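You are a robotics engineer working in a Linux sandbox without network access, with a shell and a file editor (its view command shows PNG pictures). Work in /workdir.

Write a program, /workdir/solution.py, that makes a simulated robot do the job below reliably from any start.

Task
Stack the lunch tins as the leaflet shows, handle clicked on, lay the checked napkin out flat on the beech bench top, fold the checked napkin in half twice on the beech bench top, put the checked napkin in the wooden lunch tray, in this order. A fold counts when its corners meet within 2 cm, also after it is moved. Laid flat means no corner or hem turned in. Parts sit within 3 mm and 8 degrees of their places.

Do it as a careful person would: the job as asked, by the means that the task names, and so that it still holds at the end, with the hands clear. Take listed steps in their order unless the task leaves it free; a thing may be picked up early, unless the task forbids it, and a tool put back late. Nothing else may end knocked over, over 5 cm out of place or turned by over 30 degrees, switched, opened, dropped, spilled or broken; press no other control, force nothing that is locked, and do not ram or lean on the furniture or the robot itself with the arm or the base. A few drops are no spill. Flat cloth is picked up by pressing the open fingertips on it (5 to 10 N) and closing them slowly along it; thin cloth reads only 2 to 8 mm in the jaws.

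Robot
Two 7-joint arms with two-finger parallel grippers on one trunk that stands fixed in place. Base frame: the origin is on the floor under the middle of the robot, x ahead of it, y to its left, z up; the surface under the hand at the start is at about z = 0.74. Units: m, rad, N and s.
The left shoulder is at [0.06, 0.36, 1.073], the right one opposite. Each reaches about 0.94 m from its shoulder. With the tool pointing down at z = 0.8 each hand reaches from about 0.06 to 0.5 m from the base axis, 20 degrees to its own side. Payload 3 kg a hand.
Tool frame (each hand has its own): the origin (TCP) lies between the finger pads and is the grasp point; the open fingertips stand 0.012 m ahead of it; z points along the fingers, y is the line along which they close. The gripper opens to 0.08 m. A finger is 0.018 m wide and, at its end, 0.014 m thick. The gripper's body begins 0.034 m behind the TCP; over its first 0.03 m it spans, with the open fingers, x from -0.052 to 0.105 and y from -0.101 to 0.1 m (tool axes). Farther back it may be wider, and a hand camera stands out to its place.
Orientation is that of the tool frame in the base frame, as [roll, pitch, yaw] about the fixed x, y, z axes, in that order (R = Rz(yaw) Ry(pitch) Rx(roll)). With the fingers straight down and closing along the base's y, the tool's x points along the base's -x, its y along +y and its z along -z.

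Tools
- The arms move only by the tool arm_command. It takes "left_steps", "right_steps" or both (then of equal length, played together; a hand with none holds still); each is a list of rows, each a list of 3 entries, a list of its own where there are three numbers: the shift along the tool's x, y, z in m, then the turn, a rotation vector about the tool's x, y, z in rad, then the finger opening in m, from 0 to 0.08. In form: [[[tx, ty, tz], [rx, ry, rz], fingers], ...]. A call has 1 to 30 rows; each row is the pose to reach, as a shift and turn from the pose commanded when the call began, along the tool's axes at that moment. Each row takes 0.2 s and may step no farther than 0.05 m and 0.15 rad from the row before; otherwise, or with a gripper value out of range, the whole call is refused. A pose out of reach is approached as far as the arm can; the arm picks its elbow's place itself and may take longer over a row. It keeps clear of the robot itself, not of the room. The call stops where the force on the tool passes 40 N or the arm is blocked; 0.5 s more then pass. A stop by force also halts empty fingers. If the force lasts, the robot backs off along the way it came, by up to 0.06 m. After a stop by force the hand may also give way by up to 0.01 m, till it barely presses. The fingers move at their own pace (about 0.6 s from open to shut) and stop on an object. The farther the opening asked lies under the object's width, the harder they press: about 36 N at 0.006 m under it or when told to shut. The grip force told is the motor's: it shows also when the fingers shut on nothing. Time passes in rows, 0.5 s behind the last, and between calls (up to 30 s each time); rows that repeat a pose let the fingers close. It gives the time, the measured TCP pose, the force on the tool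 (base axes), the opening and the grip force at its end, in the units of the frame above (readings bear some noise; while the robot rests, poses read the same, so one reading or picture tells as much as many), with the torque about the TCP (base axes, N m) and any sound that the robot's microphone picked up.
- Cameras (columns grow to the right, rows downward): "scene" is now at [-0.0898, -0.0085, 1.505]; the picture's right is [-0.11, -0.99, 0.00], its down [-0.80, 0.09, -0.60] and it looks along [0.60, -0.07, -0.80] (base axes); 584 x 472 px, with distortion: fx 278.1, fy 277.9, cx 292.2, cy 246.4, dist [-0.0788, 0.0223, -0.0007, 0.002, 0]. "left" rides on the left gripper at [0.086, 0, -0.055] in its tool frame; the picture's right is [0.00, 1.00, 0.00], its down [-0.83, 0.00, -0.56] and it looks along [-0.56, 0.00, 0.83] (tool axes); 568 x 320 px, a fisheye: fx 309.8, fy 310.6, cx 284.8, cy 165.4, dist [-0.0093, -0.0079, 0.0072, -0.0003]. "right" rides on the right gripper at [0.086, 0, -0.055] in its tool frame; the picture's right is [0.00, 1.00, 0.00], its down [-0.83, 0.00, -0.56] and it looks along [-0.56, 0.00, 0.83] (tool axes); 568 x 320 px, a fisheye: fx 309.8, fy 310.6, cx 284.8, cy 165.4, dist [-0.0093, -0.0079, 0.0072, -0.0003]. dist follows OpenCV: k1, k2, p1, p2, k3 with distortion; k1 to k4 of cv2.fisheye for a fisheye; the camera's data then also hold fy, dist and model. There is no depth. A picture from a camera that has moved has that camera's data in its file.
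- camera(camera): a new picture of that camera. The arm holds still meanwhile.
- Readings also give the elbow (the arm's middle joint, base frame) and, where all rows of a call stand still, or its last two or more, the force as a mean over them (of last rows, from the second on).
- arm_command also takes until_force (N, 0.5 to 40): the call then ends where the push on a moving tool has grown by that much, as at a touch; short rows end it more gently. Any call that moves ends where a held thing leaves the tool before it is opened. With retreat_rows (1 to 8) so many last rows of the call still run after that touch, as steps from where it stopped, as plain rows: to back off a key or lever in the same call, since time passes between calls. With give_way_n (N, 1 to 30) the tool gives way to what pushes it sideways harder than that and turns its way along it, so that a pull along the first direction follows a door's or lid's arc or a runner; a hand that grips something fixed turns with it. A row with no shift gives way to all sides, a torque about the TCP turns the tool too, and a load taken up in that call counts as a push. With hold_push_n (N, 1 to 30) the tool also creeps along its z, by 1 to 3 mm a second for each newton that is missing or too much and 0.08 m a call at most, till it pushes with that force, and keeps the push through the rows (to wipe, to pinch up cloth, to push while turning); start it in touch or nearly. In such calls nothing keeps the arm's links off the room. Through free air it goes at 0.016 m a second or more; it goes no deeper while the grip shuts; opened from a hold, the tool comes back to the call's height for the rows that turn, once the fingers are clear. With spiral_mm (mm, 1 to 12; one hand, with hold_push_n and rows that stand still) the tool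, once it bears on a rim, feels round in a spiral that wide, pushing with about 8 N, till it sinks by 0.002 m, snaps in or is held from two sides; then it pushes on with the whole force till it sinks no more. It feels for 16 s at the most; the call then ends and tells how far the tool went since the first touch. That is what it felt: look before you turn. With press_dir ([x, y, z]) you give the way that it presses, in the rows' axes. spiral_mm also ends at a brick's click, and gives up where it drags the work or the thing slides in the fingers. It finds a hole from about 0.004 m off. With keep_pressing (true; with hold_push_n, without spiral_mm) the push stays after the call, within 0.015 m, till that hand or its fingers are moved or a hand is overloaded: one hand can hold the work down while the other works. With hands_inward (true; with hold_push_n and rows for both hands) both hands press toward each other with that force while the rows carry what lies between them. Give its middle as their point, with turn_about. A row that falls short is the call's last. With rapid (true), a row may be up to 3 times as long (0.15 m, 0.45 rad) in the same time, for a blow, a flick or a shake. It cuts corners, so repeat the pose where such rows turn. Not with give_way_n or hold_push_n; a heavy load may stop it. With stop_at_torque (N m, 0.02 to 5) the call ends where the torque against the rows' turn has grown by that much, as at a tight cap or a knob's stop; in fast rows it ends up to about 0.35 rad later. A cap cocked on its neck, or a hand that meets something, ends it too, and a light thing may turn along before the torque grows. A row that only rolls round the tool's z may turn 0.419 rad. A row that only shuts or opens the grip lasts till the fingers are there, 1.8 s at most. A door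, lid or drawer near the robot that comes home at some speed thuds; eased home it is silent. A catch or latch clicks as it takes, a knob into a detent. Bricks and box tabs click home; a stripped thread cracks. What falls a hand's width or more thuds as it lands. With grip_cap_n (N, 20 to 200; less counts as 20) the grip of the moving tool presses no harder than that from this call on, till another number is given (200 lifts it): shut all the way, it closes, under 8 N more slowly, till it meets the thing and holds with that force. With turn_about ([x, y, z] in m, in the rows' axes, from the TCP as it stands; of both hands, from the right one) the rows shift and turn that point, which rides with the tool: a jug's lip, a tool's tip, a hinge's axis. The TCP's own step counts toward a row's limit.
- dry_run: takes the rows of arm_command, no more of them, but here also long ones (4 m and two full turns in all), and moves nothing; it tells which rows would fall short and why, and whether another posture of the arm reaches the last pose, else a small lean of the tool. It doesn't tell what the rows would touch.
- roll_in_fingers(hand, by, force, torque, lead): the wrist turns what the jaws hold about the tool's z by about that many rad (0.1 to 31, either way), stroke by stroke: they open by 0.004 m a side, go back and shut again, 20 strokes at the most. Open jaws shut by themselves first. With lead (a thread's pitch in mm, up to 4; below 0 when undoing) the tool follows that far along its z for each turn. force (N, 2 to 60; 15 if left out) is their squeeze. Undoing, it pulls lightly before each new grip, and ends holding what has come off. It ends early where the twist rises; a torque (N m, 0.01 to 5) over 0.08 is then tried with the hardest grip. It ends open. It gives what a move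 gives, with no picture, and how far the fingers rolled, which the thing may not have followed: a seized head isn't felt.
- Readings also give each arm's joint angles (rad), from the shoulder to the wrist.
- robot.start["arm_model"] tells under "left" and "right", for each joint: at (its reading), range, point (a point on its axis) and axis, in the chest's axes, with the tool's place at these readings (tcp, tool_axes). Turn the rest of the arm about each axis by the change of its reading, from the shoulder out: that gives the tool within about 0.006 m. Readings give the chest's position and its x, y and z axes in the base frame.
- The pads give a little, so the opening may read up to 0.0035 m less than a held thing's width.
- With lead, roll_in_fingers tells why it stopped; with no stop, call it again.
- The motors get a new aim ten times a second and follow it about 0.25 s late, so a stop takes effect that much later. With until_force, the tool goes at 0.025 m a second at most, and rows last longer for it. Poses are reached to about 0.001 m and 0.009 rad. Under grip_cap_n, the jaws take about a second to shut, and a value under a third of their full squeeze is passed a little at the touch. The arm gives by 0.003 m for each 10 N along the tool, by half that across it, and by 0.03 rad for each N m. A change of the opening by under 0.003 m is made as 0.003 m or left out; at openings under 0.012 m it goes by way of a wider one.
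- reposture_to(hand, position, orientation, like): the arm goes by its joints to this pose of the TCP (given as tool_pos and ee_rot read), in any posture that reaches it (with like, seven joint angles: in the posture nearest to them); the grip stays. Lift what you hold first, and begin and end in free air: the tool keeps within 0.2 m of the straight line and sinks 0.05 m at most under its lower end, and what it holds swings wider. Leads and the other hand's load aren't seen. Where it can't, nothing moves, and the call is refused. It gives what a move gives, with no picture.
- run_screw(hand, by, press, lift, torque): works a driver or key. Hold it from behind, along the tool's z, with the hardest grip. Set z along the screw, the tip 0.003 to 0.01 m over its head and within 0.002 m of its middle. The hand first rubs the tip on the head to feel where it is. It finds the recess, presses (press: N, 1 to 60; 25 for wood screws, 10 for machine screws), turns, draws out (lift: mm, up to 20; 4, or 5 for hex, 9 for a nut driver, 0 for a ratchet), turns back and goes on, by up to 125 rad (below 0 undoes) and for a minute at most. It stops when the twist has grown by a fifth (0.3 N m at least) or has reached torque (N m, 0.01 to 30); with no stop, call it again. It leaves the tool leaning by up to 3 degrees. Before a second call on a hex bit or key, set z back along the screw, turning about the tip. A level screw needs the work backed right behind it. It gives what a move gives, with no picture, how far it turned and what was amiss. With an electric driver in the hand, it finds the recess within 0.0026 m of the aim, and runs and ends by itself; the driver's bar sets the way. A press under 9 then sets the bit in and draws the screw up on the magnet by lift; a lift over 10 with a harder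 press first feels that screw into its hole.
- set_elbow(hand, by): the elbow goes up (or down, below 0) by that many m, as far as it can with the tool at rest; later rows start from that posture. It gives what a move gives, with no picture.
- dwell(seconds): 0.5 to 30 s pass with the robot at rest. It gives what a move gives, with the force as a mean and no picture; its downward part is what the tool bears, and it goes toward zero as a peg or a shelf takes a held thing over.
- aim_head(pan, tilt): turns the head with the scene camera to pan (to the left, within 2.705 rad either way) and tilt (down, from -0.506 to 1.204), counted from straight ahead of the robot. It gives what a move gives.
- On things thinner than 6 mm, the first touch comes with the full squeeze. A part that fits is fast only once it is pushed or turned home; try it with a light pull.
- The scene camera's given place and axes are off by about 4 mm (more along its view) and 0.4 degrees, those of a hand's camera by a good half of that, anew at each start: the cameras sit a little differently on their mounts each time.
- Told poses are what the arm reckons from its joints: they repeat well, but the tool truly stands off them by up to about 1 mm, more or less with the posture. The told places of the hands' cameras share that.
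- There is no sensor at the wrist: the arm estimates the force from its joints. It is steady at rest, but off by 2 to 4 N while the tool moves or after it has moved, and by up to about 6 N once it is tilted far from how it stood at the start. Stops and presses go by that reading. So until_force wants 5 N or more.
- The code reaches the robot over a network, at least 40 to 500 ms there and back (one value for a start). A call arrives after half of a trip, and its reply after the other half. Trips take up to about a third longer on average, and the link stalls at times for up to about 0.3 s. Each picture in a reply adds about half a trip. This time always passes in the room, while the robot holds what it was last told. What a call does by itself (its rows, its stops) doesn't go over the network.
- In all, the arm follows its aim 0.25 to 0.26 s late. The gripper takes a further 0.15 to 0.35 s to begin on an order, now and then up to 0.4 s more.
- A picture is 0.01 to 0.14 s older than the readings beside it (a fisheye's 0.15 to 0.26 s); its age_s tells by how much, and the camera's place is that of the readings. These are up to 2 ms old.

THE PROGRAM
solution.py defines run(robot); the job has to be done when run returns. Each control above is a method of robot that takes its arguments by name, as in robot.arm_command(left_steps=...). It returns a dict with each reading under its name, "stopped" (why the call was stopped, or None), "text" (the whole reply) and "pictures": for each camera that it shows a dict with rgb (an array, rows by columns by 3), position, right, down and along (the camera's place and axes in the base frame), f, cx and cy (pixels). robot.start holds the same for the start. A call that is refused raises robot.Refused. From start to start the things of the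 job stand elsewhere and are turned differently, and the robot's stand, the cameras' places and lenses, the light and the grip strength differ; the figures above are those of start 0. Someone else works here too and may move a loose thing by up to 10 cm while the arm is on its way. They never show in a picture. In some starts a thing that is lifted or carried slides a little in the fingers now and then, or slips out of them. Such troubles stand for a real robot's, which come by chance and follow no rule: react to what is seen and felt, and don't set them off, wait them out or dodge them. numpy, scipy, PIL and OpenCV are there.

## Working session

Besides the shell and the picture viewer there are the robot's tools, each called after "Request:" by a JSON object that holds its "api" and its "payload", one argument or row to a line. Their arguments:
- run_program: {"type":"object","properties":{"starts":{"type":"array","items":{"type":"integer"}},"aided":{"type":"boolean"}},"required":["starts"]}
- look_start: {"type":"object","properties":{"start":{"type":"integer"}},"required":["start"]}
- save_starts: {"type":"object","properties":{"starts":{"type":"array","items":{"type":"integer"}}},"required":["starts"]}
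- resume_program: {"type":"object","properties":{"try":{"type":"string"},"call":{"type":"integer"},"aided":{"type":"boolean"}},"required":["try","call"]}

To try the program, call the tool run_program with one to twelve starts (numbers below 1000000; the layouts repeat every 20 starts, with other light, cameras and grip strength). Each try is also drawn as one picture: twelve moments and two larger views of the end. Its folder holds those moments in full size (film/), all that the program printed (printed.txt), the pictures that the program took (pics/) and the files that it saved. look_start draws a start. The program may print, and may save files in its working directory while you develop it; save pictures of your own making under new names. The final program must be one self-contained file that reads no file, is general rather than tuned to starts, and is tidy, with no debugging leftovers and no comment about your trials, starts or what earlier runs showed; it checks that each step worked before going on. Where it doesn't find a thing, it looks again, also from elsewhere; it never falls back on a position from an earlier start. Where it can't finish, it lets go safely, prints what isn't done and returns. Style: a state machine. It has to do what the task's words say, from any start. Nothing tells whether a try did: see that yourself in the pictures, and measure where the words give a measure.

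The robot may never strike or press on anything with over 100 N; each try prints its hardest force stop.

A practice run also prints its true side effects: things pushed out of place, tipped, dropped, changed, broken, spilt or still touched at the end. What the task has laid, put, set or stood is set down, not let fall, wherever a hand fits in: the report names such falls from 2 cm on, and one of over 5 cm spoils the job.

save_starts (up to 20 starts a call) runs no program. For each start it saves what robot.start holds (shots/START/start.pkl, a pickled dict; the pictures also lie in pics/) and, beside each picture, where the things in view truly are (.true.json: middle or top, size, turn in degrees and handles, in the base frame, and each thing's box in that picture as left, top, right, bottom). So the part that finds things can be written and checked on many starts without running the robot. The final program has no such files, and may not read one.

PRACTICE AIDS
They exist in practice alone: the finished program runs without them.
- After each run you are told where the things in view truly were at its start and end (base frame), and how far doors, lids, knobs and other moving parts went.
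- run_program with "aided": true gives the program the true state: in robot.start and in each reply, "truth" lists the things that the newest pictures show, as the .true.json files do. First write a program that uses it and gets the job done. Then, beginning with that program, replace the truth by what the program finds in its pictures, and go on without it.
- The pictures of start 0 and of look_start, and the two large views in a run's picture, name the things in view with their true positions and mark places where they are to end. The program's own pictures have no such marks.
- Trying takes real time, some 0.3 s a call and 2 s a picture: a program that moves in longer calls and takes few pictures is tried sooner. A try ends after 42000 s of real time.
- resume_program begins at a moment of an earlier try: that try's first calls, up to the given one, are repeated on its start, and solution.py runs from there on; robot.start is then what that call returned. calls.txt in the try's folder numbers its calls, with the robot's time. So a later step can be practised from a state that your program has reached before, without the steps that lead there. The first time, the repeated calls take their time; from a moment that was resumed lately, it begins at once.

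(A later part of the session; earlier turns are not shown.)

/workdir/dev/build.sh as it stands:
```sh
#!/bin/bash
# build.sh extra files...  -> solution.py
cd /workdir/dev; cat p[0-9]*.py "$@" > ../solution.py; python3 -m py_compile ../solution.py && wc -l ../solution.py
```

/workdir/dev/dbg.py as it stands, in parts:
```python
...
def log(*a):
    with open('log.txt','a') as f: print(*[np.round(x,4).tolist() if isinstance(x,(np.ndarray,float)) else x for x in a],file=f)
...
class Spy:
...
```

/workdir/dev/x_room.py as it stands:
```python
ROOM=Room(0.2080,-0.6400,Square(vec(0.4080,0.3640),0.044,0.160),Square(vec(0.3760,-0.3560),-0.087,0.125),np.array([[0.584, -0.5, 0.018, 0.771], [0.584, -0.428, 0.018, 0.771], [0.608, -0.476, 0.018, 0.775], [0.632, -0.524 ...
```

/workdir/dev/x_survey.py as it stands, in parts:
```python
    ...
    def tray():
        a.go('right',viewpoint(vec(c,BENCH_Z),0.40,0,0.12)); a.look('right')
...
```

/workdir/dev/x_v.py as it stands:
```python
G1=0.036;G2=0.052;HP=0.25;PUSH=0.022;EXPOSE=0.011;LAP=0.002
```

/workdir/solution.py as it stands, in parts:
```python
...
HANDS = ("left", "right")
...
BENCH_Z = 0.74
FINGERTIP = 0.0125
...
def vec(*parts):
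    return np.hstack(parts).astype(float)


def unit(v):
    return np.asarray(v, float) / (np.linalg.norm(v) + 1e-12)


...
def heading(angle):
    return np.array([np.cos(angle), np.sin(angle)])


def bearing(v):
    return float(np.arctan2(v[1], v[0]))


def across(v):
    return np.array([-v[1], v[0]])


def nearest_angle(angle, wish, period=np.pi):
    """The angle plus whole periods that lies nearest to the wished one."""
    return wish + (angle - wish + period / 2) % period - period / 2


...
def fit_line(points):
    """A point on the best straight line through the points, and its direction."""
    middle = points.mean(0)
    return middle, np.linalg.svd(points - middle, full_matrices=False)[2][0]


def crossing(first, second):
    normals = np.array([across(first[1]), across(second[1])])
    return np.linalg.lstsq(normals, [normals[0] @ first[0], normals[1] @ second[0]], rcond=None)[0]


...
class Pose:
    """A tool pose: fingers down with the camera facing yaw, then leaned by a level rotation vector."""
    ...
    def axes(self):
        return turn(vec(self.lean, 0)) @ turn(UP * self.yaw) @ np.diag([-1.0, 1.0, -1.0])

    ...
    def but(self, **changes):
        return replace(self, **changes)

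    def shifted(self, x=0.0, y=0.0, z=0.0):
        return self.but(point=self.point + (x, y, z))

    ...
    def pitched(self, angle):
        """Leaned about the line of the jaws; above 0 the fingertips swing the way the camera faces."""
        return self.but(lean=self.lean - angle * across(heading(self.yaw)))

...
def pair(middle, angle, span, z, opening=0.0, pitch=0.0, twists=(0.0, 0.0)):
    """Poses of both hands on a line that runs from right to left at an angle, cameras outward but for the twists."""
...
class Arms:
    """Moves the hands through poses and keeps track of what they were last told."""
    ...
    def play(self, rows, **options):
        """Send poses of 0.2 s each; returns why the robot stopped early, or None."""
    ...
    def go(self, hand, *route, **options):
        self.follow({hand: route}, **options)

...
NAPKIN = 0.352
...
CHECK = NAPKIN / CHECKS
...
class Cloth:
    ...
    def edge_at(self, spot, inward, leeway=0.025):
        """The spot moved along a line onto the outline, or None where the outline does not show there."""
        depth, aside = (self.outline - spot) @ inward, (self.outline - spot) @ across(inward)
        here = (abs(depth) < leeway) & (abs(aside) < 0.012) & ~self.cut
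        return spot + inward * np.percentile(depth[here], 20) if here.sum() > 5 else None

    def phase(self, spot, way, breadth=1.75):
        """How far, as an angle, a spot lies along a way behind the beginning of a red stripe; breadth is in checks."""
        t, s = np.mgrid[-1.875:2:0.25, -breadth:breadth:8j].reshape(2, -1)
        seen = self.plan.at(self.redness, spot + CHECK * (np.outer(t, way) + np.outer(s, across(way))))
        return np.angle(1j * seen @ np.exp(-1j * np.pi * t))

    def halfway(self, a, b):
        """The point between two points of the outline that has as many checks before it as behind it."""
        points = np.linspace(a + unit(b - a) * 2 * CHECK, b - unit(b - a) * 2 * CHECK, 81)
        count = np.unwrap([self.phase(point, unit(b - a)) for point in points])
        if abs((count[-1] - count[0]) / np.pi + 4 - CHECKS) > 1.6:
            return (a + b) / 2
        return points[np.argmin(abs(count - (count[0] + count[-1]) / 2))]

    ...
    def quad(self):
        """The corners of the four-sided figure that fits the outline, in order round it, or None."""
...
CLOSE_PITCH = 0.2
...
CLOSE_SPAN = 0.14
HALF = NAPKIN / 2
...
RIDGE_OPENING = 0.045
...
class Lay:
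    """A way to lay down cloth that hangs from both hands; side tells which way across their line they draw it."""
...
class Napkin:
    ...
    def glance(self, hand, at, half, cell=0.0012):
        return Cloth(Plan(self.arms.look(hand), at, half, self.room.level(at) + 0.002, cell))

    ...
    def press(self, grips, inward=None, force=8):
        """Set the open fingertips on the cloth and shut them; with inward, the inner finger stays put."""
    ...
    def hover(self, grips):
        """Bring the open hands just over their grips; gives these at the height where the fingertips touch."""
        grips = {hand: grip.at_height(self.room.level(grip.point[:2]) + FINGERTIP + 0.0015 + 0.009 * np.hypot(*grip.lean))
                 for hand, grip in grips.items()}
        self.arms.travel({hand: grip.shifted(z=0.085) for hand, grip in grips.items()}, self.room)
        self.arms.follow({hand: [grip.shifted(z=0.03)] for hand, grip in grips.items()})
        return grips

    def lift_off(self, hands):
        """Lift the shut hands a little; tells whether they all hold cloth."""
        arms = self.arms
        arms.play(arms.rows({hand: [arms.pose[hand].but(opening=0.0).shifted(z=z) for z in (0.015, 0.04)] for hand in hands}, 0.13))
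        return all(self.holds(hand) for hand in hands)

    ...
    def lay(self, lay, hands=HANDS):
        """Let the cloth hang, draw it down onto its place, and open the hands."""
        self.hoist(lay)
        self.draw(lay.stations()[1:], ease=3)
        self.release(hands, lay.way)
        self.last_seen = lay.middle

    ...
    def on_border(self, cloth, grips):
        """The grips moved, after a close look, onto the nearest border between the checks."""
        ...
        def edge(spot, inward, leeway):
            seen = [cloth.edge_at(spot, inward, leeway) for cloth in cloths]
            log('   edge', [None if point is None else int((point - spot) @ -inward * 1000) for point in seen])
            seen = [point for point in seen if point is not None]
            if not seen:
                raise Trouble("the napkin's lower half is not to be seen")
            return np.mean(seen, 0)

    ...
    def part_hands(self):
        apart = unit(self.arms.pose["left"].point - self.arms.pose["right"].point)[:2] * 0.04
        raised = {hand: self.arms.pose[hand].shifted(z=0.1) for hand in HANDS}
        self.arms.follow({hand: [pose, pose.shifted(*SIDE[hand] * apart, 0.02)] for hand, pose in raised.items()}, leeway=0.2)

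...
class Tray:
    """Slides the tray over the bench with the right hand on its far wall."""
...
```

```bash
cd /workdir; cat dev/p1_core.py dev/p2_arms.py
```

```text
"""Stack the lunch tins, then flatten the napkin, fold it twice and put it in the tray."""
from contextlib import suppress
from dataclasses import dataclass, replace
from itertools import combinations, product

import cv2
import numpy as np
from scipy import ndimage, optimize
from scipy.spatial.transform import Rotation

HANDS = ("left", "right")
SIDE = {"left": 1.0, "right": -1.0}
SHOULDER = {hand: np.array([0.06, 0.36 * SIDE[hand], 1.073]) for hand in HANDS}
BENCH_Z = 0.74
FINGERTIP = 0.0125
OPEN = 0.08
CAMERA_AT = np.array([0.086, 0.0, -0.055])
CAMERA_ALONG = np.array([-0.56, 0.0, 0.83]) / np.hypot(0.56, 0.83)
UP = np.array([0.0, 0.0, 1.0])


class Trouble(Exception):
    """A step did not work."""


# ---------------------------------------------------------------- geometry

def vec(*parts):
    return np.hstack(parts).astype(float)


def unit(v):
    return np.asarray(v, float) / (np.linalg.norm(v) + 1e-12)


def dist(a, b):
    return float(np.linalg.norm(np.subtract(a, b)))


def heading(angle):
    return np.array([np.cos(angle), np.sin(angle)])


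def bearing(v):
    return float(np.arctan2(v[1], v[0]))


def across(v):
    return np.array([-v[1], v[0]])


def nearest_angle(angle, wish, period=np.pi):
    """The angle plus whole periods that lies nearest to the wished one."""
    return wish + (angle - wish + period / 2) % period - period / 2


def turn(rotvec):
    return cv2.Rodrigues(np.asarray(rotvec, float))[0]


def fit_line(points):
    """A point on the best straight line through the points, and its direction."""
    middle = points.mean(0)
    return middle, np.linalg.svd(points - middle, full_matrices=False)[2][0]


def crossing(first, second):
    normals = np.array([across(first[1]), across(second[1])])
    return np.linalg.lstsq(normals, [normals[0] @ first[0], normals[1] @ second[0]], rcond=None)[0]


def best(options, margin, enough=0.02):
    """The first option that has enough margin, else the one with most, and its margin."""
    rated = []
    for option in options:
        rated.append((option, margin(option)))
        if rated[-1][1] >= enough:
            break
    if not rated:
        raise Trouble("there is no way to do it")
    return max(rated, key=lambda entry: entry[1])


@dataclass(frozen=True)
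class Pose:
    """A tool pose: fingers down with the camera facing yaw, then leaned by a level rotation vector."""
    point: np.ndarray
    yaw: float
    opening: float = OPEN
    lean: tuple = (0.0, 0.0)

    @property
    def axes(self):
        return turn(vec(self.lean, 0)) @ turn(UP * self.yaw) @ np.diag([-1.0, 1.0, -1.0])

    @property
    def flange(self):
        return self.point - 0.21 * self.axes[:, 2]

    @property
    def lowest(self):
        """The height of the fingertips' lowest corner."""
        return self.point[2] - abs(self.axes[2]) @ (0.009, self.opening / 2 + 0.014, FINGERTIP)

    def but(self, **changes):
        return replace(self, **changes)

    def shifted(self, x=0.0, y=0.0, z=0.0):
        return self.but(point=self.point + (x, y, z))

    def at_height(self, z):
        return self.but(point=vec(self.point[:2], z))

    def pitched(self, angle):
        """Leaned about the line of the jaws; above 0 the fingertips swing the way the camera faces."""
        return self.but(lean=self.lean - angle * across(heading(self.yaw)))

    def toward(self, goal, share):
        return Pose(self.point + (goal.point - self.point) * share, self.yaw + (goal.yaw - self.yaw) * share,
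                    goal.opening, self.lean + np.subtract(goal.lean, self.lean) * share)

    def reach(self, hand):
        """How far the arm, with its elbow up, stays from being too folded or too stretched."""
        fingers, flange = self.axes[:, 2], self.flange - SHOULDER[hand]
        along = flange @ fingers
        span = np.hypot(along, np.linalg.norm(flange - along * fingers) - 0.088)
        return min(span - 0.275, 0.71 - span)

    def within_reach(self, hand, most=0.7):
        """Leaned toward or away from the shoulder no more than the arm needs."""
        hinge = across(unit((self.point - SHOULDER[hand])[:2]))
        angles = sorted(np.arange(-most, most + 0.01, 0.05), key=abs)
        leaned = (self.but(lean=self.lean + hinge * angle) for angle in [0.0] + angles)
        return best(leaned, lambda pose: pose.reach(hand), 0.01)[0]


def pair(middle, angle, span, z, opening=0.0, pitch=0.0, twists=(0.0, 0.0)):
    """Poses of both hands on a line that runs from right to left at an angle, cameras outward but for the twists."""
    poses = {}
    for hand, yaw, twist in zip(HANDS, (angle - np.pi, angle), twists):
        pose = Pose(vec(middle + SIDE[hand] * heading(angle) * span / 2, z), yaw, opening).pitched(pitch)
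        poses[hand] = pose.but(yaw=yaw + twist)
    return poses


def arm_gap(poses):
    """How far, seen from above, each wrist stays from the other forearm."""
    gaps = []
    for hand, other in (HANDS, HANDS[::-1]):
        arm, wrist = ((poses[h].flange - SHOULDER[other])[:2] for h in (other, hand))
        gaps.append(dist(wrist, unit(arm) * np.clip(wrist @ unit(arm), 0, np.linalg.norm(arm) - 0.088)))
    return min(gaps) - 0.165


def viewpoint(target, distance, yaw, slant=0.0, opening=OPEN):
    """The pose from which the hand's camera looks at a point, slanted forward from straight down."""
    pose = Pose(np.zeros(3), yaw, opening).pitched(slant - np.arctan2(-CAMERA_ALONG[0], CAMERA_ALONG[2]))
    return pose.but(point=target - pose.axes @ (CAMERA_AT + CAMERA_ALONG * distance))


def easy_yaw(hand, yaw):
    """Of two opposite ways to hold the hand, the one that suits its wrist."""
    return nearest_angle(yaw, -SIDE[hand] * 0.8)


# ---------------------------------------------------------------- pictures

class View:
    """One picture with its camera model."""

    def __init__(self, picture):
        self.rgb = np.asarray(picture["rgb"])
        self.place = np.array(picture["position"], float)
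        u, _, vt = np.linalg.svd(np.array([picture[k] for k in ("right", "down", "along")], float))
        self.axes = u @ vt
        self.focal = np.array([picture["f"], picture.get("fy", picture["f"])])
        self.centre = np.array([picture["cx"], picture["cy"]])
        self.lens = np.array(picture["dist"], float)
        self.fisheye = picture["model"] == "fisheye"
        self.clear = np.ones(self.rgb.shape[:2], np.float32)

    def hide(self, points):
        """Leave out the part of the picture that a solid with these outer points covers."""
        cv2.fillConvexPoly(self.clear, cv2.convexHull(np.int32(self.project(points))), 0)

    def hide_fingers(self, point, axes, opening):
        for side in (-1, 1):
            outline = [[x, side * (opening / 2 + y), z] for x in (-0.013, 0.013)
                       for y, z in ((-0.002, 0.014), (0.017, 0.014), (0.05, -0.03), (0.0, -0.03))]
            self.hide(point + np.array(outline) @ axes.T)

    def project(self, points):
        """Pixels of points in the base frame."""
        q = (np.asarray(points, float) - self.place) @ self.axes.T
        k = self.lens
        if self.fisheye:
            r = np.hypot(q[..., 0], q[..., 1]) + 1e-12
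            t = np.arctan2(r, q[..., 2])
            xy = q[..., :2] * (t * np.polyval([*k[::-1], 1], t * t) / r)[..., None]
        else:
            x, y = np.moveaxis(np.clip(q[..., :2] / np.maximum(q[..., 2:], 1e-3), -2, 2), -1, 0)
            r2 = x * x + y * y
            g = np.polyval([k[4], k[1], k[0], 1], r2)
            xy = np.stack([x * g + 2 * k[2] * x * y + k[3] * (r2 + 2 * x * x),
                           y * g + k[2] * (r2 + 2 * y * y) + 2 * k[3] * x * y], -1)
        return xy * self.focal + self.centre

    def sample(self, points, image=None):
        """The picture's values at a two-dimensional array of points."""
        uv = self.project(points).astype(np.float32)
        return cv2.remap(self.rgb if image is None else image, uv[..., 0], uv[..., 1], cv2.INTER_LINEAR)


class Plan:
    """A picture redrawn as a map of one level plane; rows run along x, columns along y."""

    def __init__(self, view, middle, half, z, cell):
        steps = np.arange(-round(half / cell), round(half / cell) + 1) * cell
        self.origin, self.cell, self.z = np.asarray(middle[:2]) + steps[0], cell, z
        self.xy = np.stack(np.meshgrid(middle[0] + steps, middle[1] + steps, indexing="ij"), -1)
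        points = np.dstack([self.xy, np.full(self.xy.shape[:2], z)])
        self.rgb = view.sample(points).astype(np.float32)
        self.seen = view.sample(points, view.clear) > 0.99

    def place(self, index):
        return self.origin + np.asarray(index, float) * self.cell

    def at(self, image, xy):
        """Values of a map-sized image at places."""
        index = np.moveaxis((np.asarray(xy) - self.origin) / self.cell, -1, 0)
        return ndimage.map_coordinates(image.astype(np.float32), index, order=1)

    def grown(self, mask, by):
        """The mask grown by a distance, or shrunk where that is below 0."""
        if by < 0:
            return ~self.grown(~mask, -by)
        return cv2.distanceTransform((~mask).astype(np.uint8), cv2.DIST_L2, 5) * self.cell <= by

    def closed(self, mask, by):
        return self.grown(self.grown(mask, by), -by)

    def opened(self, mask, by):
        return self.grown(self.grown(mask, -by), by)


def chroma(rgb):
    """How much redder than green and how much greener than blue the colours are, as logarithms."""
    r, g, b = np.moveaxis(np.log(rgb + 6.0), -1, 0)
    return r - g, g - b


def largest_patch(mask, weight=None):
    labels, count = ndimage.label(mask)
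    if not count:
        return mask
    sizes = ndimage.sum(mask if weight is None else weight, labels, range(1, count + 1))
    return labels == 1 + int(np.argmax(sizes))


# ---------------------------------------------------------------- the arms

GIVE = 0.0005


class Arms:
    """Moves the hands through poses and keeps track of what they were last told."""

    def __init__(self, robot):
        self.robot = robot
        self.reading = robot.start
        self.heard = ""
        self.pressed = set()
        self.pose = {h: Pose(np.zeros(3), -SIDE[h] * 1.2, min(max(self.width(h), 0.0), OPEN)) for h in HANDS}
        self.pose = {h: self.measured(h) for h in HANDS}

    def width(self, hand):
        return self.reading[hand + "_gripper_width"]

    def force(self, hand):
        return np.array(self.reading[hand + "_wrist_force"])

    def measured(self, hand):
        axes = Rotation.from_euler("xyz", self.reading[hand + "_ee_rot"]).as_matrix()
        lean = unit(np.cross(-UP, axes[:, 2])) * np.arccos(np.clip(-axes[2, 2], -1, 1))
        yaw = nearest_angle(bearing(-(turn(-lean) @ axes)[:, 0]), self.pose[hand].yaw, 2 * np.pi)
        return Pose(np.array(self.reading[hand + "_tool_pos"], float), yaw, self.pose[hand].opening, lean[:2])

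    def play(self, rows, **options):
        """Send poses of 0.2 s each; returns why the robot stopped early, or None."""
        for first in range(0, len(next(iter(rows.values()))), 30):
            steps = {}
            for hand, poses in rows.items():
                origin, back = self.pose[hand].point, self.pose[hand].axes.T
                steps[hand + "_steps"] = [
                    [(back @ (p.point - origin)).tolist(), Rotation.from_matrix(back @ p.axes).as_rotvec().tolist(),
                     float(p.opening)] for p in poses[first:first + 30]]
            self.reading = self.robot.arm_command(**steps, **options)
            self.heard += self.reading["text"].partition("heard:")[2]
            stopped = self.reading["stopped"]
            for hand, poses in rows.items():
                self.keep_track(hand, poses[first:first + 30][-1], stopped, "hold_push_n" in options)
            if stopped:
                return stopped
        return None

    def keep_track(self, hand, goal, stopped, pressing):
        """A press leaves the commanded pose deeper than the hand; it is estimated, and measured once the hand is free."""
        risen = goal.point[2] - self.pose[hand].point[2]
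        self.pose[hand] = goal
        measured, fingers = self.measured(hand), goal.axes[:, 2]
        if stopped:
            self.pose[hand] = measured
        elif pressing:
            depth = (measured.point - goal.point - GIVE * self.force(hand)) @ fingers
            self.pose[hand] = goal.shifted(*depth * fingers)
        elif hand in self.pressed and risen > 0.02:
            self.pose[hand] = goal.but(point=measured.point)
            self.pressed.remove(hand)
        if pressing:
            self.pressed.add(hand)

    def rows(self, routes, speed):
        """Cut routes with equal numbers of waypoints into rows that the hands play together."""
        rows = {hand: [] for hand in routes}
        last = {hand: self.pose[hand] for hand in routes}
        for goals in zip(*routes.values()):
            goals = dict(zip(routes, goals))
            need = max(max(dist(last[h].point, g.point) / (0.2 * speed),
                           (abs(g.yaw - last[h].yaw) + dist(g.lean, last[h].lean)) / 0.14) for h, g in goals.items())
            count = max(int(np.ceil(need - 1e-6)), 1)
            for hand, goal in goals.items():
                rows[hand] += [last[hand].toward(goal, (k + 1) / count) for k in range(count)]
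            last = goals
        return rows

    def follow(self, routes, speed=0.24, ease=0, leeway=0.02, **options):
        """Move hands along waypoints, the last stretch in at least ease rows; any stop on the way is trouble."""
        routes = {hand: list(route) for hand, route in routes.items()}
        for hand, route in routes.items():
            before = ([self.pose[hand]] + route)[-2]
            route[-1:-1] = [before.toward(route[-1], k / ease) for k in range(1, ease)]
        stopped = self.play(self.rows(routes, speed), **options)
        if stopped:
            raise Trouble(stopped)
        for hand in routes:
            short = dist(self.measured(hand).point, self.pose[hand].point)
            if short > 0.02:
                self.pose[hand] = self.measured(hand)
            if short > leeway:
                raise Trouble(f"the {hand} hand fell short")

    def go(self, hand, *route, **options):
        self.follow({hand: route}, **options)

    def look(self, camera):
        view = View(self.robot.camera(camera=camera)["pictures"][camera])
        if camera in HANDS:
            pose = self.measured(camera)
            view.hide_fingers(pose.point, pose.axes, self.width(camera))
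        return view

    def travel(self, goals, room, **options):
        """Up, across and down to poses, high enough to pass over whatever stands in the way."""
        if all(dist(self.pose[hand].point, goal.point) < 0.1 for hand, goal in goals.items()):
            return self.follow({hand: [goal] for hand, goal in goals.items()}, **options)
        for height in (0.85, 0.98, 1.1):
            routes = {}
            for hand, goal in goals.items():
                ends = self.pose[hand], goal
                routes[hand] = [p.at_height(max(p.point[2], height)).within_reach(hand) for p in ends] + [goal]
            if all(room.clearance(a.toward(b, share)) > 0.025
                   for a, b, _ in routes.values() for share in np.linspace(0.1, 0.9, 9)):
                break
        self.follow(routes, **options)
```

```bash
cd /workdir; cat dev/p6_clothsee.py; cat dev/p8_tray.py dev/p9_job.py; cat dev/lg.sh dev/t_raw.py dev/t_crop.py dev/t_mix.py
```

```text
# ---------------------------------------------------------------- seeing the napkin

NAPKIN = 0.352
CHECKS = 24
CHECK = NAPKIN / CHECKS


@dataclass
class Corner:
    """A point of the napkin's outline; match tells how much the checks there look like one of its own corners."""
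    tip: np.ndarray
    inward: np.ndarray
    angle: float
    flaw: float
    match: float = 0.0

    @property
    def grade(self):
        """About 1 for a corner of the napkin that lies flat, below 0.5 for other points."""
        return self.match - 0.8 * abs(self.angle - np.pi / 2) - 40 * max(self.flaw - 0.002, 0)

    def hem(self, side):
        """The direction of the hem that leaves the corner to the left (1) or right (-1) of its middle line."""
        return heading(bearing(self.inward) + side * self.angle / 2)


class Cloth:
    """The napkin as it shows in a plan."""

    def __init__(self, plan):
        self.plan = plan
        redness, yellowness = chroma(cv2.GaussianBlur(plan.rgb, (0, 0), 0.7))
        self.redness = redness
        self.mask = self._segment(redness, yellowness)
        self.area = self.mask.sum() * plan.cell ** 2
        self.middle = plan.xy[self.mask].mean(0) if self.area else None
        contours, _ = cv2.findContours(self.mask.astype(np.uint8), cv2.RETR_EXTERNAL, cv2.CHAIN_APPROX_NONE)
        self.outline = self._evened(plan.place(contours[0][:, 0, ::-1])) if self.area > 4e-4 else np.zeros((0, 2))
        self.cut = plan.at(plan.grown(~np.pad(plan.seen[1:-1, 1:-1], 1), 0.004), self.outline) > 0
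        self.corners = self._corners()

    def _segment(self, redness, yellowness):
        plan = self.plan
        tint = redness - 1.2 * yellowness
        wood = np.percentile(tint[plan.seen], 35) if plan.seen.any() else 0
        red = plan.opened(plan.seen & (tint > wood + 0.55) & (redness > 0.4), 0.0018)
        labels, count = ndimage.label(red)
        sizes = np.bincount(labels.ravel()) * plan.cell ** 2
        squares = red & (sizes < 4 * CHECK ** 2)[labels]
        core = largest_patch(plan.closed(squares, 0.016), squares / sizes[labels])
        if len(np.unique(labels[core & squares])) < 6:
            return np.zeros_like(core)
        core = largest_patch(plan.closed(red & plan.grown(core, 0.03), 0.014), core)
        near = plan.grown(core, 1.7 * CHECK)
        around = plan.seen & plan.grown(near, 0.03) & ~near
        on_red_wood = around.any() and np.median(redness[around]) > np.percentile(redness[core], 10) + 0.2
        paleness = np.minimum(redness, 0.3) * (0.4 if on_red_wood else 1) - 1.2 * yellowness
        white = np.percentile(paleness[core], 25)
        floor = np.percentile(paleness[around], 50) if around.any() else wood
        glare = (plan.rgb[..., 1] > 243) & (redness < 0.06) & ~plan.grown(core, 1.1 * CHECK)
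        cloth = plan.seen & near & ~glare & (paleness > white - np.clip(0.42 * (white - floor), 0.06, 0.16))
        cloth = plan.opened(ndimage.binary_fill_holes(cloth | core), 0.003)
        return ndimage.binary_fill_holes(largest_patch(plan.closed(cloth, 0.008), core))

    @staticmethod
    def _evened(outline):
        """The outline with a point every 2 mm."""
        ring = np.vstack([outline, outline[:1]])
        run = np.r_[0, np.cumsum(np.linalg.norm(np.diff(ring, axis=0), axis=1))]
        return np.stack([np.interp(np.arange(0, run[-1], 0.002), run, ring[:, k]) for k in (0, 1)], -1)

    def _corners(self, arm=20):
        """Places where two fairly straight stretches of the outline meet in a point."""
        ring = self.outline
        if len(ring) < 4 * arm:
            return []
        chord = (np.roll(ring, arm, 0) + np.roll(ring, -arm, 0)) / 2
        sharpness = np.linalg.norm(chord - ring, axis=1) * (self.plan.at(self.mask, (chord + ring) / 2) > 0.5)
        peaks = (sharpness == ndimage.maximum_filter1d(sharpness, arm + 1, mode="wrap")) & (sharpness > 0.014)
        found = []
        for i in np.flatnonzero(peaks):
            if self.cut[(i + np.arange(-arm // 2, arm // 2 + 1)) % len(ring)].any():
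                continue
            sides = [ring[(i + way * np.arange(5, arm + 5)) % len(ring)] for way in (-1, 1)]
            lines = [fit_line(side) for side in sides]
            ways = [way * np.sign(way @ (middle - ring[i])) for middle, way in lines]
            tip = crossing(*lines)
            flaw = max(np.abs((side - tip) @ across(way)).max() for side, way in zip(sides, ways))
            if dist(tip, ring[i]) > 0.018:
                tip, flaw = ring[i], flaw + 0.01
            inward = unit(ways[0] + ways[1])
            found.append(Corner(tip, inward, np.arccos(np.clip(ways[0] @ ways[1], -1, 1)), flaw,
                                self._corner_match(tip, inward)))
        return found

    def _likeness(self, points, u, v):
        """Best correlation, over small shifts, of the picture with the checks at check coordinates u and v."""
        shifts = np.array([[x, y] for x in (-1, 0, 1) for y in (-1, 0, 1)]) * 0.003
        seen = np.minimum(self.plan.at(self.redness, points + shifts[:, None]), 0.8)
        stripes = np.array([((u + i) % 2 < 1) * 1.0 + ((v + j) % 2 < 1) for i in (0, 1) for j in (0, 1)])
        seen, checks = [(m - m.mean(1)[:, None]) / (m.std(1)[:, None] + 1e-6) for m in (seen, stripes ** 2)]
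        return (checks @ seen.T / len(u)).max(1)

    def _corner_match(self, tip, inward):
        u, v = np.mgrid[0.25:3:0.5, 0.25:3:0.5].reshape(2, -1)
        ways = [heading(bearing(inward) - np.pi / 4 + twist) for twist in (-0.1, 0, 0.1)]
        return max(self._likeness(tip + CHECK * (np.outer(u, w) + np.outer(v, across(w))), u, v).max() for w in ways)

    def sides(self, corner):
        """A corner's hems, first the one across which the cloth lies flatter."""
        u, v = np.mgrid[0.25:3.5:0.5, 0.25:2:0.5].reshape(2, -1)
        strips = {side: np.outer(u, corner.hem(-side)) + side * np.outer(v, across(corner.hem(-side))) for side in (-1, 1)}
        return sorted(strips, key=lambda side: -self._likeness(corner.tip + CHECK * strips[side], u, v).max())

    def edge_at(self, spot, inward, leeway=0.025):
        """The spot moved along a line onto the outline, or None where the outline does not show there."""
        depth, aside = (self.outline - spot) @ inward, (self.outline - spot) @ across(inward)
        here = (abs(depth) < leeway) & (abs(aside) < 0.012) & ~self.cut
        return spot + inward * np.percentile(depth[here], 20) if here.sum() > 5 else None

    def phase(self, spot, way, breadth=1.75):
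        """How far, as an angle, a spot lies along a way behind the beginning of a red stripe; breadth is in checks."""
        t, s = np.mgrid[-1.875:2:0.25, -breadth:breadth:8j].reshape(2, -1)
        seen = self.plan.at(self.redness, spot + CHECK * (np.outer(t, way) + np.outer(s, across(way))))
        return np.angle(1j * seen @ np.exp(-1j * np.pi * t))

    def halfway(self, a, b):
        """The point between two points of the outline that has as many checks before it as behind it."""
        points = np.linspace(a + unit(b - a) * 2 * CHECK, b - unit(b - a) * 2 * CHECK, 81)
        count = np.unwrap([self.phase(point, unit(b - a)) for point in points])
        if abs((count[-1] - count[0]) / np.pi + 4 - CHECKS) > 1.6:
            return (a + b) / 2
        return points[np.argmin(abs(count - (count[0] + count[-1]) / 2))]

    def bend(self, a, b):
        """How far the outline strays from the straight line between two of its points."""
        i, j = sorted(int(np.argmin(np.linalg.norm(self.outline - p, axis=1))) for p in (a, b))
        stretches = self.outline[i:j + 1], np.vstack([self.outline[j:], self.outline[:i + 1]])
        return np.abs((min(stretches, key=len) - a) @ across(unit(b - a))).max()

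    def hems(self):
        """Pairs of the napkin's own corners that have one hem between them, the neatest first."""
        found = []
        for a, b in combinations([k for k in self.corners if k.grade > 0.35], 2):
            way = unit(b.tip - a.tip)
            same_side = (a.inward @ across(way)) * (b.inward @ across(way)) > 0.2
            if same_side and min(a.inward @ way, -b.inward @ way) > 0.35 and 0.3 < dist(a.tip, b.tip) < 0.37:
                fault = abs(dist(a.tip, b.tip) - NAPKIN) + 0.5 * self.bend(a.tip, b.tip)
                found.append((fault - 0.03 * min(a.grade, b.grade), a, b))
        return [(a, b) for _, a, b in sorted(found, key=lambda entry: entry[0])]

    def quad(self):
        """The corners of the four-sided figure that fits the outline, in order round it, or None."""
        if len(self.outline) < 80 or self.cut.mean() > 0.1:
            return None
        box = cv2.boxPoints(cv2.minAreaRect(self.outline.astype(np.float32))).astype(float)
        lines = []
        for a, b in zip(box, np.roll(box, -1, 0)):
            along = (self.outline - a) @ unit(b - a) / dist(a, b)
            side = self.outline[(abs(along - 0.5) < 0.4) & (abs((self.outline - a) @ across(unit(b - a))) < 0.035)]
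            if len(side) < 15:
                return None
            lines.append(fit_line(side))
        return np.array([crossing(lines[k - 1], lines[k]) for k in range(4)])

    def flatness(self):
        """How well the worst part shows the checks of the open napkin, and how much its worst corner or hem lacks."""
        quad = self.quad()
        if quad is None or self.area < 0.9 * NAPKIN ** 2:
            return 0.0, NAPKIN
        blocks = []
        for i, j in np.mgrid[:CHECKS:4, :CHECKS:4].reshape(2, -1).T:
            u, v = np.mgrid[i + 0.25:i + 4:0.5, j + 0.25:j + 4:0.5].reshape(2, -1)
            s, t = u / CHECKS, v / CHECKS
            blocks.append(self._likeness(np.stack([(1 - s) * (1 - t), s * (1 - t), s * t, (1 - s) * t], -1) @ quad, u, v))
        rim = np.vstack([np.linspace(a, b, 24) for a, b in zip(quad, np.roll(quad, -1, 0))])
        gaps = np.linalg.norm(rim[:, None] - self.outline, axis=-1).min(1)
        return np.min(blocks, 0).max(), gaps.max()


# ---------------------------------------------------------------- moving the tray

ASIDE = {hand: Pose(vec(0.45, 0.5 * SIDE[hand], 1.15), -0.5 * SIDE[hand]) for hand in HANDS}


def step_aside(arms):
    """Both hands up and out of the head's view."""
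    arms.follow({hand: [arms.pose[hand].at_height(max(arms.pose[hand].point[2], 1.0)), ASIDE[hand]] for hand in HANDS}, leeway=1)


class Tray:
    """Slides the tray over the bench with the right hand on its far wall."""

    def __init__(self, arms, room):
        self.arms, self.room = arms, room
        self.home = None
        self.parking = Square(vec(room.near + 0.185, room.right + 0.14), 0.0, TRAY_HALF)

    def locate(self):
        room = self.room
        for distance in (0.4, 0.48, 0.4):
            view = viewpoint(vec(room.tray.centre + (0.015, 0), BENCH_Z), distance, 0.0, 0.13).within_reach("right")
            self.arms.travel({"right": view}, room, leeway=0.2)
            tray = find_tray(self.arms.look("right"), room.tray.centre, 0.13)
            if tray:
                room.tray = tray
                return
            step_aside(self.arms)
            room.tray = (find_room(self.arms.look("scene")) or room).tray
        raise Trouble("the tray is not to be seen")

    @staticmethod
    def grip(tray, opening, up=0.0):
        return Pose(vec(tray.centre + heading(tray.yaw) * 0.1225, TRAY_TOP + 0.002 + up), tray.yaw + np.pi / 2, opening)

    def take(self):
        arms = self.arms
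        for _ in range(3):
            self.locate()
            tray = self.room.tray
            arms.travel({"right": self.grip(tray, 0.03, 0.08)}, self.room)
            arms.go("right", self.grip(tray, 0.03, 0.018))
            if not arms.play(arms.rows({"right": [self.grip(tray, 0.03)]}, 0.05), until_force=9):
                arms.play({"right": [self.grip(tray, 0.0)]}, grip_cap_n=40)
                if 0.0025 < arms.width("right") < 0.012:
                    self.home = self.home or tray
                    return
            self.let_go()
        raise Trouble("the tray was not caught")

    def let_go(self):
        pose = self.arms.measured("right").but(opening=0.02)
        self.arms.go("right", pose, pose, pose, pose.shifted(z=0.08), leeway=1)

    def slide(self, goal):
        """Along the bench's near side, round the things farther back."""
        self.take()
        start = self.room.tray
        nearer, farther = sorted((start, goal), key=lambda tray: tray.centre[0])
        corner = replace(farther, centre=vec(nearer.centre[0], farther.centre[1]))
        try:
            self.arms.go("right", self.grip(corner, 0.0), self.grip(goal, 0.0), speed=0.15)
            if self.arms.width("right") < 0.0025:
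                raise Trouble("the tray slipped")
            self.room.tray = goal
        finally:
            self.let_go()

    def stands_at(self, place):
        tray = self.room.tray
        return dist(tray.centre, place.centre) < 0.025 and abs(nearest_angle(tray.yaw - place.yaw, 0, np.pi / 2)) < 0.15


# ---------------------------------------------------------------- the job

class Job:
    """The state machine: each state is a method that does one step, checks it, and names the next state."""

    TRIES = {"look_round": 4, "stack_tins": 24, "flatten": 12}
    CLOTH_STEPS = "flatten", "fold_once", "fold_twice", "fill_tray", "check"
    TASKS = ("the tins are not stacked with the handle clicked on", "the napkin is not laid out flat",
             "the napkin is not folded twice", "the napkin is not in the tray", "the tray is not back in its place")

    def __init__(self, robot):
        self.robot, self.arms = robot, Arms(robot)
        self.room = self.tins = self.tray = self.napkin = self.cloth = None
        self.visits = {}
        self.done = 0

    def look_round(self):
        self.robot.aim_head(pan=(0.0, -0.15, 0.15, 0.0)[self.visits["look_round"] - 1], tilt=0.9)
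        step_aside(self.arms)
        self.room = find_room(self.arms.look("scene"))
        if not self.room:
            return "look_round"
        self.tins, self.tray = Tins(self.arms, self.room), Tray(self.arms, self.room)
        return "stack_tins"

    def stack_tins(self):
        self.tins.survey()
        if PARTS[self.tins.top] is not GRIP:
            self.tins.add()
            return "stack_tins"
        self.done = 1
        self.napkin = Napkin(self.arms, self.room)
        return "park_tray"

    def park_tray(self):
        self.arms.travel({"left": self.napkin.rest}, self.room, leeway=0.2)
        self.tray.locate()
        if self.tray.home is None or not self.tray.stands_at(self.tray.parking):
            self.tray.slide(self.tray.parking)
        return "flatten"

    def flatten(self):
        self.done = 1
        self.cloth = self.napkin.flatten()
        self.done = 2
        return "fold_once"

    def fold_once(self):
        self.napkin.fold_once(self.cloth)
        return "fold_twice"

    def fold_twice(self):
        self.napkin.fold_twice()
        self.done = 3
        return "fetch_tray"

    def fetch_tray(self):
        self.tray.slide(self.napkin.berth)
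        return "fill_tray"

    def fill_tray(self):
        self.napkin.put_in_tray()
        self.done = 4
        return "return_tray"

    def return_tray(self):
        self.tray.slide(self.tray.home)
        self.tray.locate()
        return "check" if self.tray.stands_at(self.tray.home) else "return_tray"

    def check(self):
        self.napkin.check_in_tray()
        self.done = 5
        return "finish"

    def recover(self, state):
        """Free the hands after a step that did not work."""
        if state == "stack_tins" and self.tins.carrying:
            self.tins.set_down()
        if state in self.CLOTH_STEPS:
            self.napkin.let_go()

    def finish(self):
        if self.tray and self.tray.home and not self.tray.stands_at(self.tray.home):
            step_aside(self.arms)
            self.tray.slide(self.tray.home)
        step_aside(self.arms)

    def attempt(self, action, *arguments):
        """Do something again till nothing stops it, three times at the most."""
        for _ in range(3):
            with suppress(Trouble, self.robot.Refused):
                return action(*arguments)

    def run(self):
        state = "look_round"
        while state != "finish":
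            self.visits[state] = self.visits.get(state, 0) + 1
            if self.visits[state] > self.TRIES.get(state, 14):
                break
            try:
                log('##', state, self.arms.reading["t"])
                state = getattr(self, state)()
            except (Trouble, self.robot.Refused) as trouble:
                print(f"{state}: {str(trouble)[:70]}")
                log('TROUBLE', str(trouble)[:100], [l[:150] for l in self.arms.reading['text'].split('\n') if 'reach' in l])
                self.attempt(self.recover, state)
                if state in self.CLOTH_STEPS:
                    state = "park_tray"
        self.attempt(self.finish)
        print("done" if self.done == len(self.TASKS) else "not done: " + "; ".join(self.TASKS[self.done:]))


def run(robot):
    Job(robot).run()
#!/bin/bash
r=$1; shift
for s in "$@"; do echo "== $s"; cat /workdir/runs/${r}_start$s/log.txt | grep -v -E "${SKIP:-refine|strips|apex ease}" | sed -e 's/^ *//' -e 's/ t=\([0-9]*\)\.[0-9]\]/ \1]/' -e "s/[()']//g" -e 's/, /,/g' -e 's/ top 0\./ ^/' | cut -c1-${W:-150}; done
from tl import *
# usage: t_raw.py cols scale files(pkl)
ims=[]
for f in sys.argv[3:]:
    v,r=load(f); im=v.rgb[::-1,::-1,::-1] if v.fisheye else v.rgb[...,::-1]
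    im=cv2.resize(im,None,fx=float(sys.argv[2]),fy=float(sys.argv[2]),interpolation=cv2.INTER_CUBIC); cv2.putText(im,f.split('start')[-1][:-4],(3,14),0,.5,(0,255,0)); ims.append(im)
sheet(ims,int(sys.argv[1]))
from tl import *
# usage: t_crop.py cols scale x0 x1 y0 y1 files(pkl): crops of upright hand pictures
ims=[]; x0,x1,y0,y1=map(int,sys.argv[3:7])
for f in sys.argv[7:]:
    v,r=load(f); im=(v.rgb[::-1,::-1,::-1] if v.fisheye else v.rgb[...,::-1])[y0:y1,x0:x1]
    im=cv2.resize(im,None,fx=float(sys.argv[2]),fy=float(sys.argv[2]),interpolation=cv2.INTER_CUBIC); cv2.putText(im,f.split('start')[-1][:-4],(3,14),0,.5,(0,255,0)); ims.append(im)
sheet(ims,int(sys.argv[1]))
from tl import *
# usage: t_mix.py cols files : hung -> scene crop; else plan view
ims=[crop(f,half=60,size=300) if 'hung' in f else cv2.resize(draw_cloth(f,0.15,0.001),(300,300)) for f in sys.argv[2:]]
sheet(ims,int(sys.argv[1]))
```

```bash
cd /workdir
ls runs | tail -8; ls runs/048*; cat runs/048*/log.txt; sed -n '/def crosswise/,/def part_hands/p' dev/old_p7_v6.py
```

```text
041_start10
042_start10
043_start10
044_start10
045_start10
046_start10
047_start10
048_start10
002_keep.pkl
004_on_border.pkl
005_on_border.pkl
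006_zip.pkl
013_zip.pkl
015_zip.pkl
017_zip.pkl
019_zip.pkl
022_zip.pkl
028_zip.pkl
029_zip.pkl
031_hung.pkl
037_keep.pkl
039_keep.pkl
calls.txt
film
film.png
log.txt
pics
printed.txt
solution.py
  berth [0.435, -0.38] 0.0 0.0149
   [2 t=129.5] keep open 0.50 top 0.759 [[759,-118,2],[761,-124,2],[455,43,0],[453,53,1]] P6,10
folded [-1, 1, 3, -8] 0.9875
   [4 t=133.4] on_border open 0.50 top 0.759 [[759,-118,2],[761,-124,2],[455,43,0],[453,53,1]] P6,10
  border [(-3, -1), (-1, -1)]
   [6 t=133.4] zip open 0.50 top 0.759 [[759,-118,2],[761,-124,2],[455,43,0],[453,53,1]] P6,10
hem [0.6113, -0.035] [0.6136, -0.0312]
   [11 t=142] press [('l', 0.0, 15.2, 9)]
   [13 t=143.1] zip open 0.49 top 0.759 [[756,-109,1],[758,-119,3],[463,43,0],[475,55,0]] P10,16
lower hem -1.5035
   [17 t=146.0] zip open 0.49 top 0.759 [[756,-110,1],[758,-119,3],[463,43,0],[474,55,0]] P9,16
   [19 t=147.2] zip open 0.49 top 0.759 [[756,-110,2],[758,-120,3],[463,43,0],[474,55,0]] P10,16
   [20 t=151] press [('l', 1.8, 15.3, 7)]
   [22 t=152.0] zip open 0.49 top 0.772 [[747,-84,2],[757,-119,8],[467,45,0],[502,60,0]] P36,38
   [26 t=159] press [('r', 1.8, 15.1, 8)]
   [28 t=159.7] zip open 0.46 top 0.811 [[738,-95,4],[750,-134,9],[459,35,0],[500,50,0]] P41,43
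   [31 t=162.6] hung open 0.13 top 0.941 [[756,17,28],[752,-184,4],[629,-178,0],[716,22,32]] P40,123
   [37 t=173.3] keep open 0.33 top 0.788 [[632,27,0],[713,-176,3],[611,-179,0],[615,33,0]] P18,102
folded [83, 15, 78, -3] 1.347
    def crosswise(hem, to_spine):
        """Grips across the once folded napkin, from a point of its open edge."""
        angle = nearest_angle(bearing(to_spine), np.pi / 2)
        return pair(hem + to_spine * (0.015 + CROSS_SPAN / 2), angle, CROSS_SPAN, BENCH_Z + FINGERTIP, RIDGE_OPENING, CLOSE_PITCH)

    def plan_packet(self):
        """Where to lay the twice folded napkin, so that it can be taken by its last fold with the tray alongside."""
        later = replace(self.room, tray=self.berth)

        def beside_tray(lay):
            grips = self.edge_grips(*lay.corners(HALF, lay.way))[0]
            return min(self.berth.gap(rectangle(lay.middle, lay.angle, HALF, HALF)).min() - 0.005, later.ease(grips))

        wish = Lay(self.site + (-0.02, 0.08), np.pi / 2, -1, CROSS_SPAN, 0.153, CLOSE_PITCH, 0.1)
        return self.plan_lay([wish], HALF, 0.5, 0.025, beside_tray)

    def span(self):
        return dist(*(self.arms.pose[hand].point for hand in HANDS))

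    def lay_packet(self, lay):
        """Lay down the twice folded napkin that hangs by its last fold."""
        self.lay(lay)
        self.to_fold = lay.way
        self.part_hands()
        self.folded(HALF, HALF)

    def take_lower_layer(self, hand, hem, yaw):
        """Wipe the upper layer back with the fingertips' inner edges, rock onto their outer ones, and shut them there."""
        def stance(depth, pitch, up=0.0):
            pose = Pose(np.zeros(3), yaw, RIDGE_OPENING).pitched(pitch)
            return pose.but(point=vec(hem + heading(yaw) * depth, BENCH_Z + 0.0015 + 0.009 * abs(pitch) + up) - FINGERTIP * pose.axes[:, 2])

        def play(poses):
            sunk = arms.pose[hand].point - poses[0].point
            arms.play({hand: [pose.shifted(*sunk) for pose in poses[1:]]}, hold_push_n=8, grip_cap_n=25)
            return arms.measured(hand).point[2]

        arms = self.arms
        first = stance(LAP, BACK_PITCH)
        arms.go(hand, first.shifted(z=0.03), first.shifted(z=0.011), first, ease=3)
        wipe = [stance(LAP + WIPE * share, BACK_PITCH) for share in (0, 0, 0, 0, 0, 0, 0.25, 0.5, 0.75, 1, 1)]
        before = play(wipe)
        self.spy(hand)
        rock = [stance(LAP + WIPE, pitch) for pitch in np.linspace(BACK_PITCH, CLOSE_PITCH, 5)]
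        after = play(rock + rock[-1:] * 3)
        self.spy(hand)
        play([rock[-1], rock[-1].but(opening=0.0)])
        log('  walk z %.2f %.2f d %.2f jaws %.1f' % (before * 1000 - 740, after * 1000 - 740, (after - before) * 1000, arms.width(hand) * 1000))
        return self.holds(hand)

    def spy(self, hand):
        self.arms.look(hand)

    def take_strip(self, cloth):
        """Pinch a ridge across the once folded napkin, first at its open edge; tells whether both layers are held."""
        spine, hem = sorted((self.quad[:2], self.quad[:1:-1]), key=lambda edge: -edge.mean(0) @ self.to_fold)
        to_spine = across(unit(spine[1] - spine[0]))
        to_spine *= np.sign(to_spine @ self.to_fold)
        middle = crossing((cloth.halfway(*(0.8 * spine + 0.2 * hem)), to_spine), fit_line(hem))
        grips, close = self.on_border(cloth, self.crosswise(middle, to_spine))
        first, second = sorted(HANDS, key=lambda hand: grips[hand].point[:2] @ to_spine)
        middle = grips[first].point[:2] - to_spine * 0.015
        edges = [close[first].edge_at(middle + across(to_spine) * aside, to_spine) for aside in (-0.03, 0, 0.03)]
        depths = [(edge - middle) @ to_spine for edge in edges if edge is not None] or [0.0]
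        log('  hem', first, np.round(np.array(depths) * 1000))
        arms = self.arms
        grip = grips[second].shifted(*to_spine * np.mean(depths))
        arms.go(second, arms.pose[second].shifted(*to_spine * 0.05))
        if not self.take_lower_layer(first, middle + to_spine * np.mean(depths), grips[first].yaw):
            self.release([first])
            self.part_hands()
            return False
        arms.play({first: [arms.pose[first].shifted(z=0.007)]})
        self.press(self.hover({second: grip}), force=10)
        if self.lift_off(HANDS):
            return True
        self.put_back(HANDS)
        raise Trouble("the napkin's middle was not caught")

    def fold_twice(self, cloth):
        """The same as the first fold, across the middle of the strip."""
        lay = self.plan_packet()
        for _ in range(3):
            if self.take_strip(cloth):
                return self.lay_packet(lay)
            cloth = self.folded(NAPKIN, HALF)
        raise Trouble("the napkin's lower layer was not caught")

    def part_hands(self):
```

```bash
cd /workdir/dev; cat > x_49.py <<'E'
class TNapkin(Napkin):
    def plan_strip(s): pass
    def plan_drape(s): pass
    def hoist(s,lay):
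        super().hoist(lay)
        s.hung()
    def hung(s): s.arms.look('scene')
    def folded(s,a,b):
        look=s.look
        def keep(*x,**k): s.cloth=look(*x,**k); return s.cloth
        s.look=keep
        try: super().folded(a,b)
        finally: del s.look
    def zip(self,cloth):
        arms=self.arms
        spine, hem = sorted((self.quad[:2], self.quad[:1:-1]), key=lambda edge: -edge.mean(0) @ self.to_fold)
        to_spine = across(unit(spine[1] - spine[0])); to_spine *= np.sign(to_spine @ self.to_fold)
        middle = crossing((cloth.halfway(*(0.8 * spine + 0.2 * hem)), to_spine), fit_line(hem))
        grips=pair(middle+to_spine*(0.018+CLOSE_SPAN/2),nearest_angle(bearing(to_spine),np.pi/2),CLOSE_SPAN,BENCH_Z+FINGERTIP,RIDGE_OPENING,CLOSE_PITCH)
        grips = self.on_border(cloth, grips)
        H,S = sorted(HANDS, key=lambda hand: grips[hand].point[:2] @ to_spine)
        m=grips[H].point[:2]-to_spine*0.018
        view=arms.pose[H]
        def see():
            c=self.glance(H,m,0.09,0.0008)
            es=[c.edge_at(m+across(to_spine)*a,to_spine) for a in (-.03,0,.03)]
            ph=[c.phase(m+to_spine*0.045+across(to_spine)*a,to_spine,0.9)/np.pi*CHECK*1000 for a in (-.03,0,.03)]
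            log('outline',[None if e is None else round((e-m)@to_spine*1000,1) for e in es],'phase',np.round(ph,1))
            return m+to_spine*np.mean([(e-m)@to_spine for e in es if e is not None])
        see()
        arms.go(S,arms.pose[S].shifted(*to_spine*0.09))
        def stance(at,depth,opening,up=0):
            p=Pose(np.zeros(3),grips[H].yaw,opening).pitched(HP)
            return p.but(point=vec(at+to_spine*(depth+0.009),BENCH_Z+up+0.009*HP)-FINGERTIP*p.axes[:,2])
        self.press(self.hover({H:stance(m,D1,G1)}))
        p=arms.pose[H]
        arms.go(H,p.shifted(z=0.008),p.shifted(*to_spine*PUSH,0.008),speed=0.06); arms.look(H)
        p=arms.pose[H]
        arms.play({H:[p.but(opening=G1)]*3})
        arms.go(H,p.but(opening=G1).shifted(z=0.04),view); b=see()
        self.press(self.hover({H:stance(b,LAP,G2)}))
        arms.go(H,arms.pose[H].shifted(z=0.009)); arms.look(H)
        s=grips[S].but(point=vec(arms.pose[H].point[:2]+to_spine*CLOSE_SPAN,0.76))
        self.press(self.hover({S:s}),force=10)
        self.lift_off(HANDS); arms.look(H); arms.look(S)
def run(robot):
    r=Spy(robot); r.cloth=1; arms=Arms(r); room=ROOM
    k=TNapkin(arms,room); tray=Tray(arms,room); room.tray=tray.parking
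    k.to_fold=across(heading(np.radians(150))); k.last_seen=vec(.565,-.12)
    k.folded(NAPKIN,HALF); lay=Lay(vec(0.55,-0.06),np.pi/2,1,CLOSE_SPAN,0.153,CLOSE_PITCH,0.1)
    k.zip(k.cloth)
    with suppress(Trouble):
        k.lay(lay); k.part_hands(); k.folded(HALF,HALF)
E
echo "G1=0.042;G2=0.048;HP=0.22;PUSH=0.024;D1=0.07;LAP=0.006" > x_v.py; ./build.sh dbg.py x_room.py x_v.py x_49.py; python -c "import ast;ast.parse(open('/workdir/solution.py').read())"
```

```text
2122 ../solution.py
```

Request:
{"api": "resume_program", "payload": {
  "try": "029_start10",
  "call": 65,
  "aided": true
}}

```text
start 10: the program ran to its end; ended at 175 s after 37 calls; force stops 0; side effects: none; picture: runs/049_start10/film.png
truly, at the start (base frame, m): green lunch carrier middle [0.339, 0.278, 0.831], turned -87.0 degrees; yellow enamel tin middle [0.305, 0.441, 0.774], turned -87.0 degrees; red enamel tin middle [0.435, 0.448, 0.774], turned -87.0 degrees; white enamel lid middle [0.468, 0.285, 0.767], turned -87.0 degrees; wooden carrier handle middle [0.554, 0.426, 0.76], turned -92.0 degrees; checked napkin middle [0.44, -0.031, 0.77], its own corners [[0.474, -0.049, 0.741], [0.427, -0.156, 0.741], [0.501, -0.035, 0.786], [0.366, 0.106, 0.768]], 20% lying open; beech bench top top [0.58, -0.03, 0.74], turned -90.0 degrees; lunch tray top [0.359, -0.342, 0.745], turned -98.0 degrees; brown prep board middle [0.404, 0.364, 0.746], turned -87.0 degrees; lunch tins leaflet middle [0.776, 0.318, 0.873], turned -79.0 degrees; wooden lunch tray middle [0.359, -0.342, 0.755], turned -98.0 degrees; oblong dish middle [0.61, -0.46, 0.75], turned -90.0 degrees; olive soap middle [0.69, -0.46, 0.754], turned -90.0 degrees
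truly, at the end (base frame, m): green lunch carrier middle [0.339, 0.278, 0.831], turned -87.0 degrees; yellow enamel tin middle [0.305, 0.441, 0.774], turned -87.0 degrees; red enamel tin middle [0.435, 0.448, 0.774], turned -87.0 degrees; white enamel lid middle [0.468, 0.285, 0.767], turned -87.0 degrees; wooden carrier handle middle [0.554, 0.426, 0.76], turned -92.0 degrees; checked napkin middle [0.549, -0.064, 0.746], its own corners [[0.605, 0.039, 0.741], [0.645, 0.021, 0.752], [0.641, 0.006, 0.741], [0.575, 0.03, 0.741]], 27% lying open; beech bench top top [0.58, -0.03, 0.74], turned -90.0 degrees; lunch tray top [0.393, -0.502, 0.745], turned -90.0 degrees; brown prep board middle [0.404, 0.364, 0.746], turned -87.0 degrees; lunch tins leaflet middle [0.776, 0.318, 0.873], turned -79.0 degrees
```

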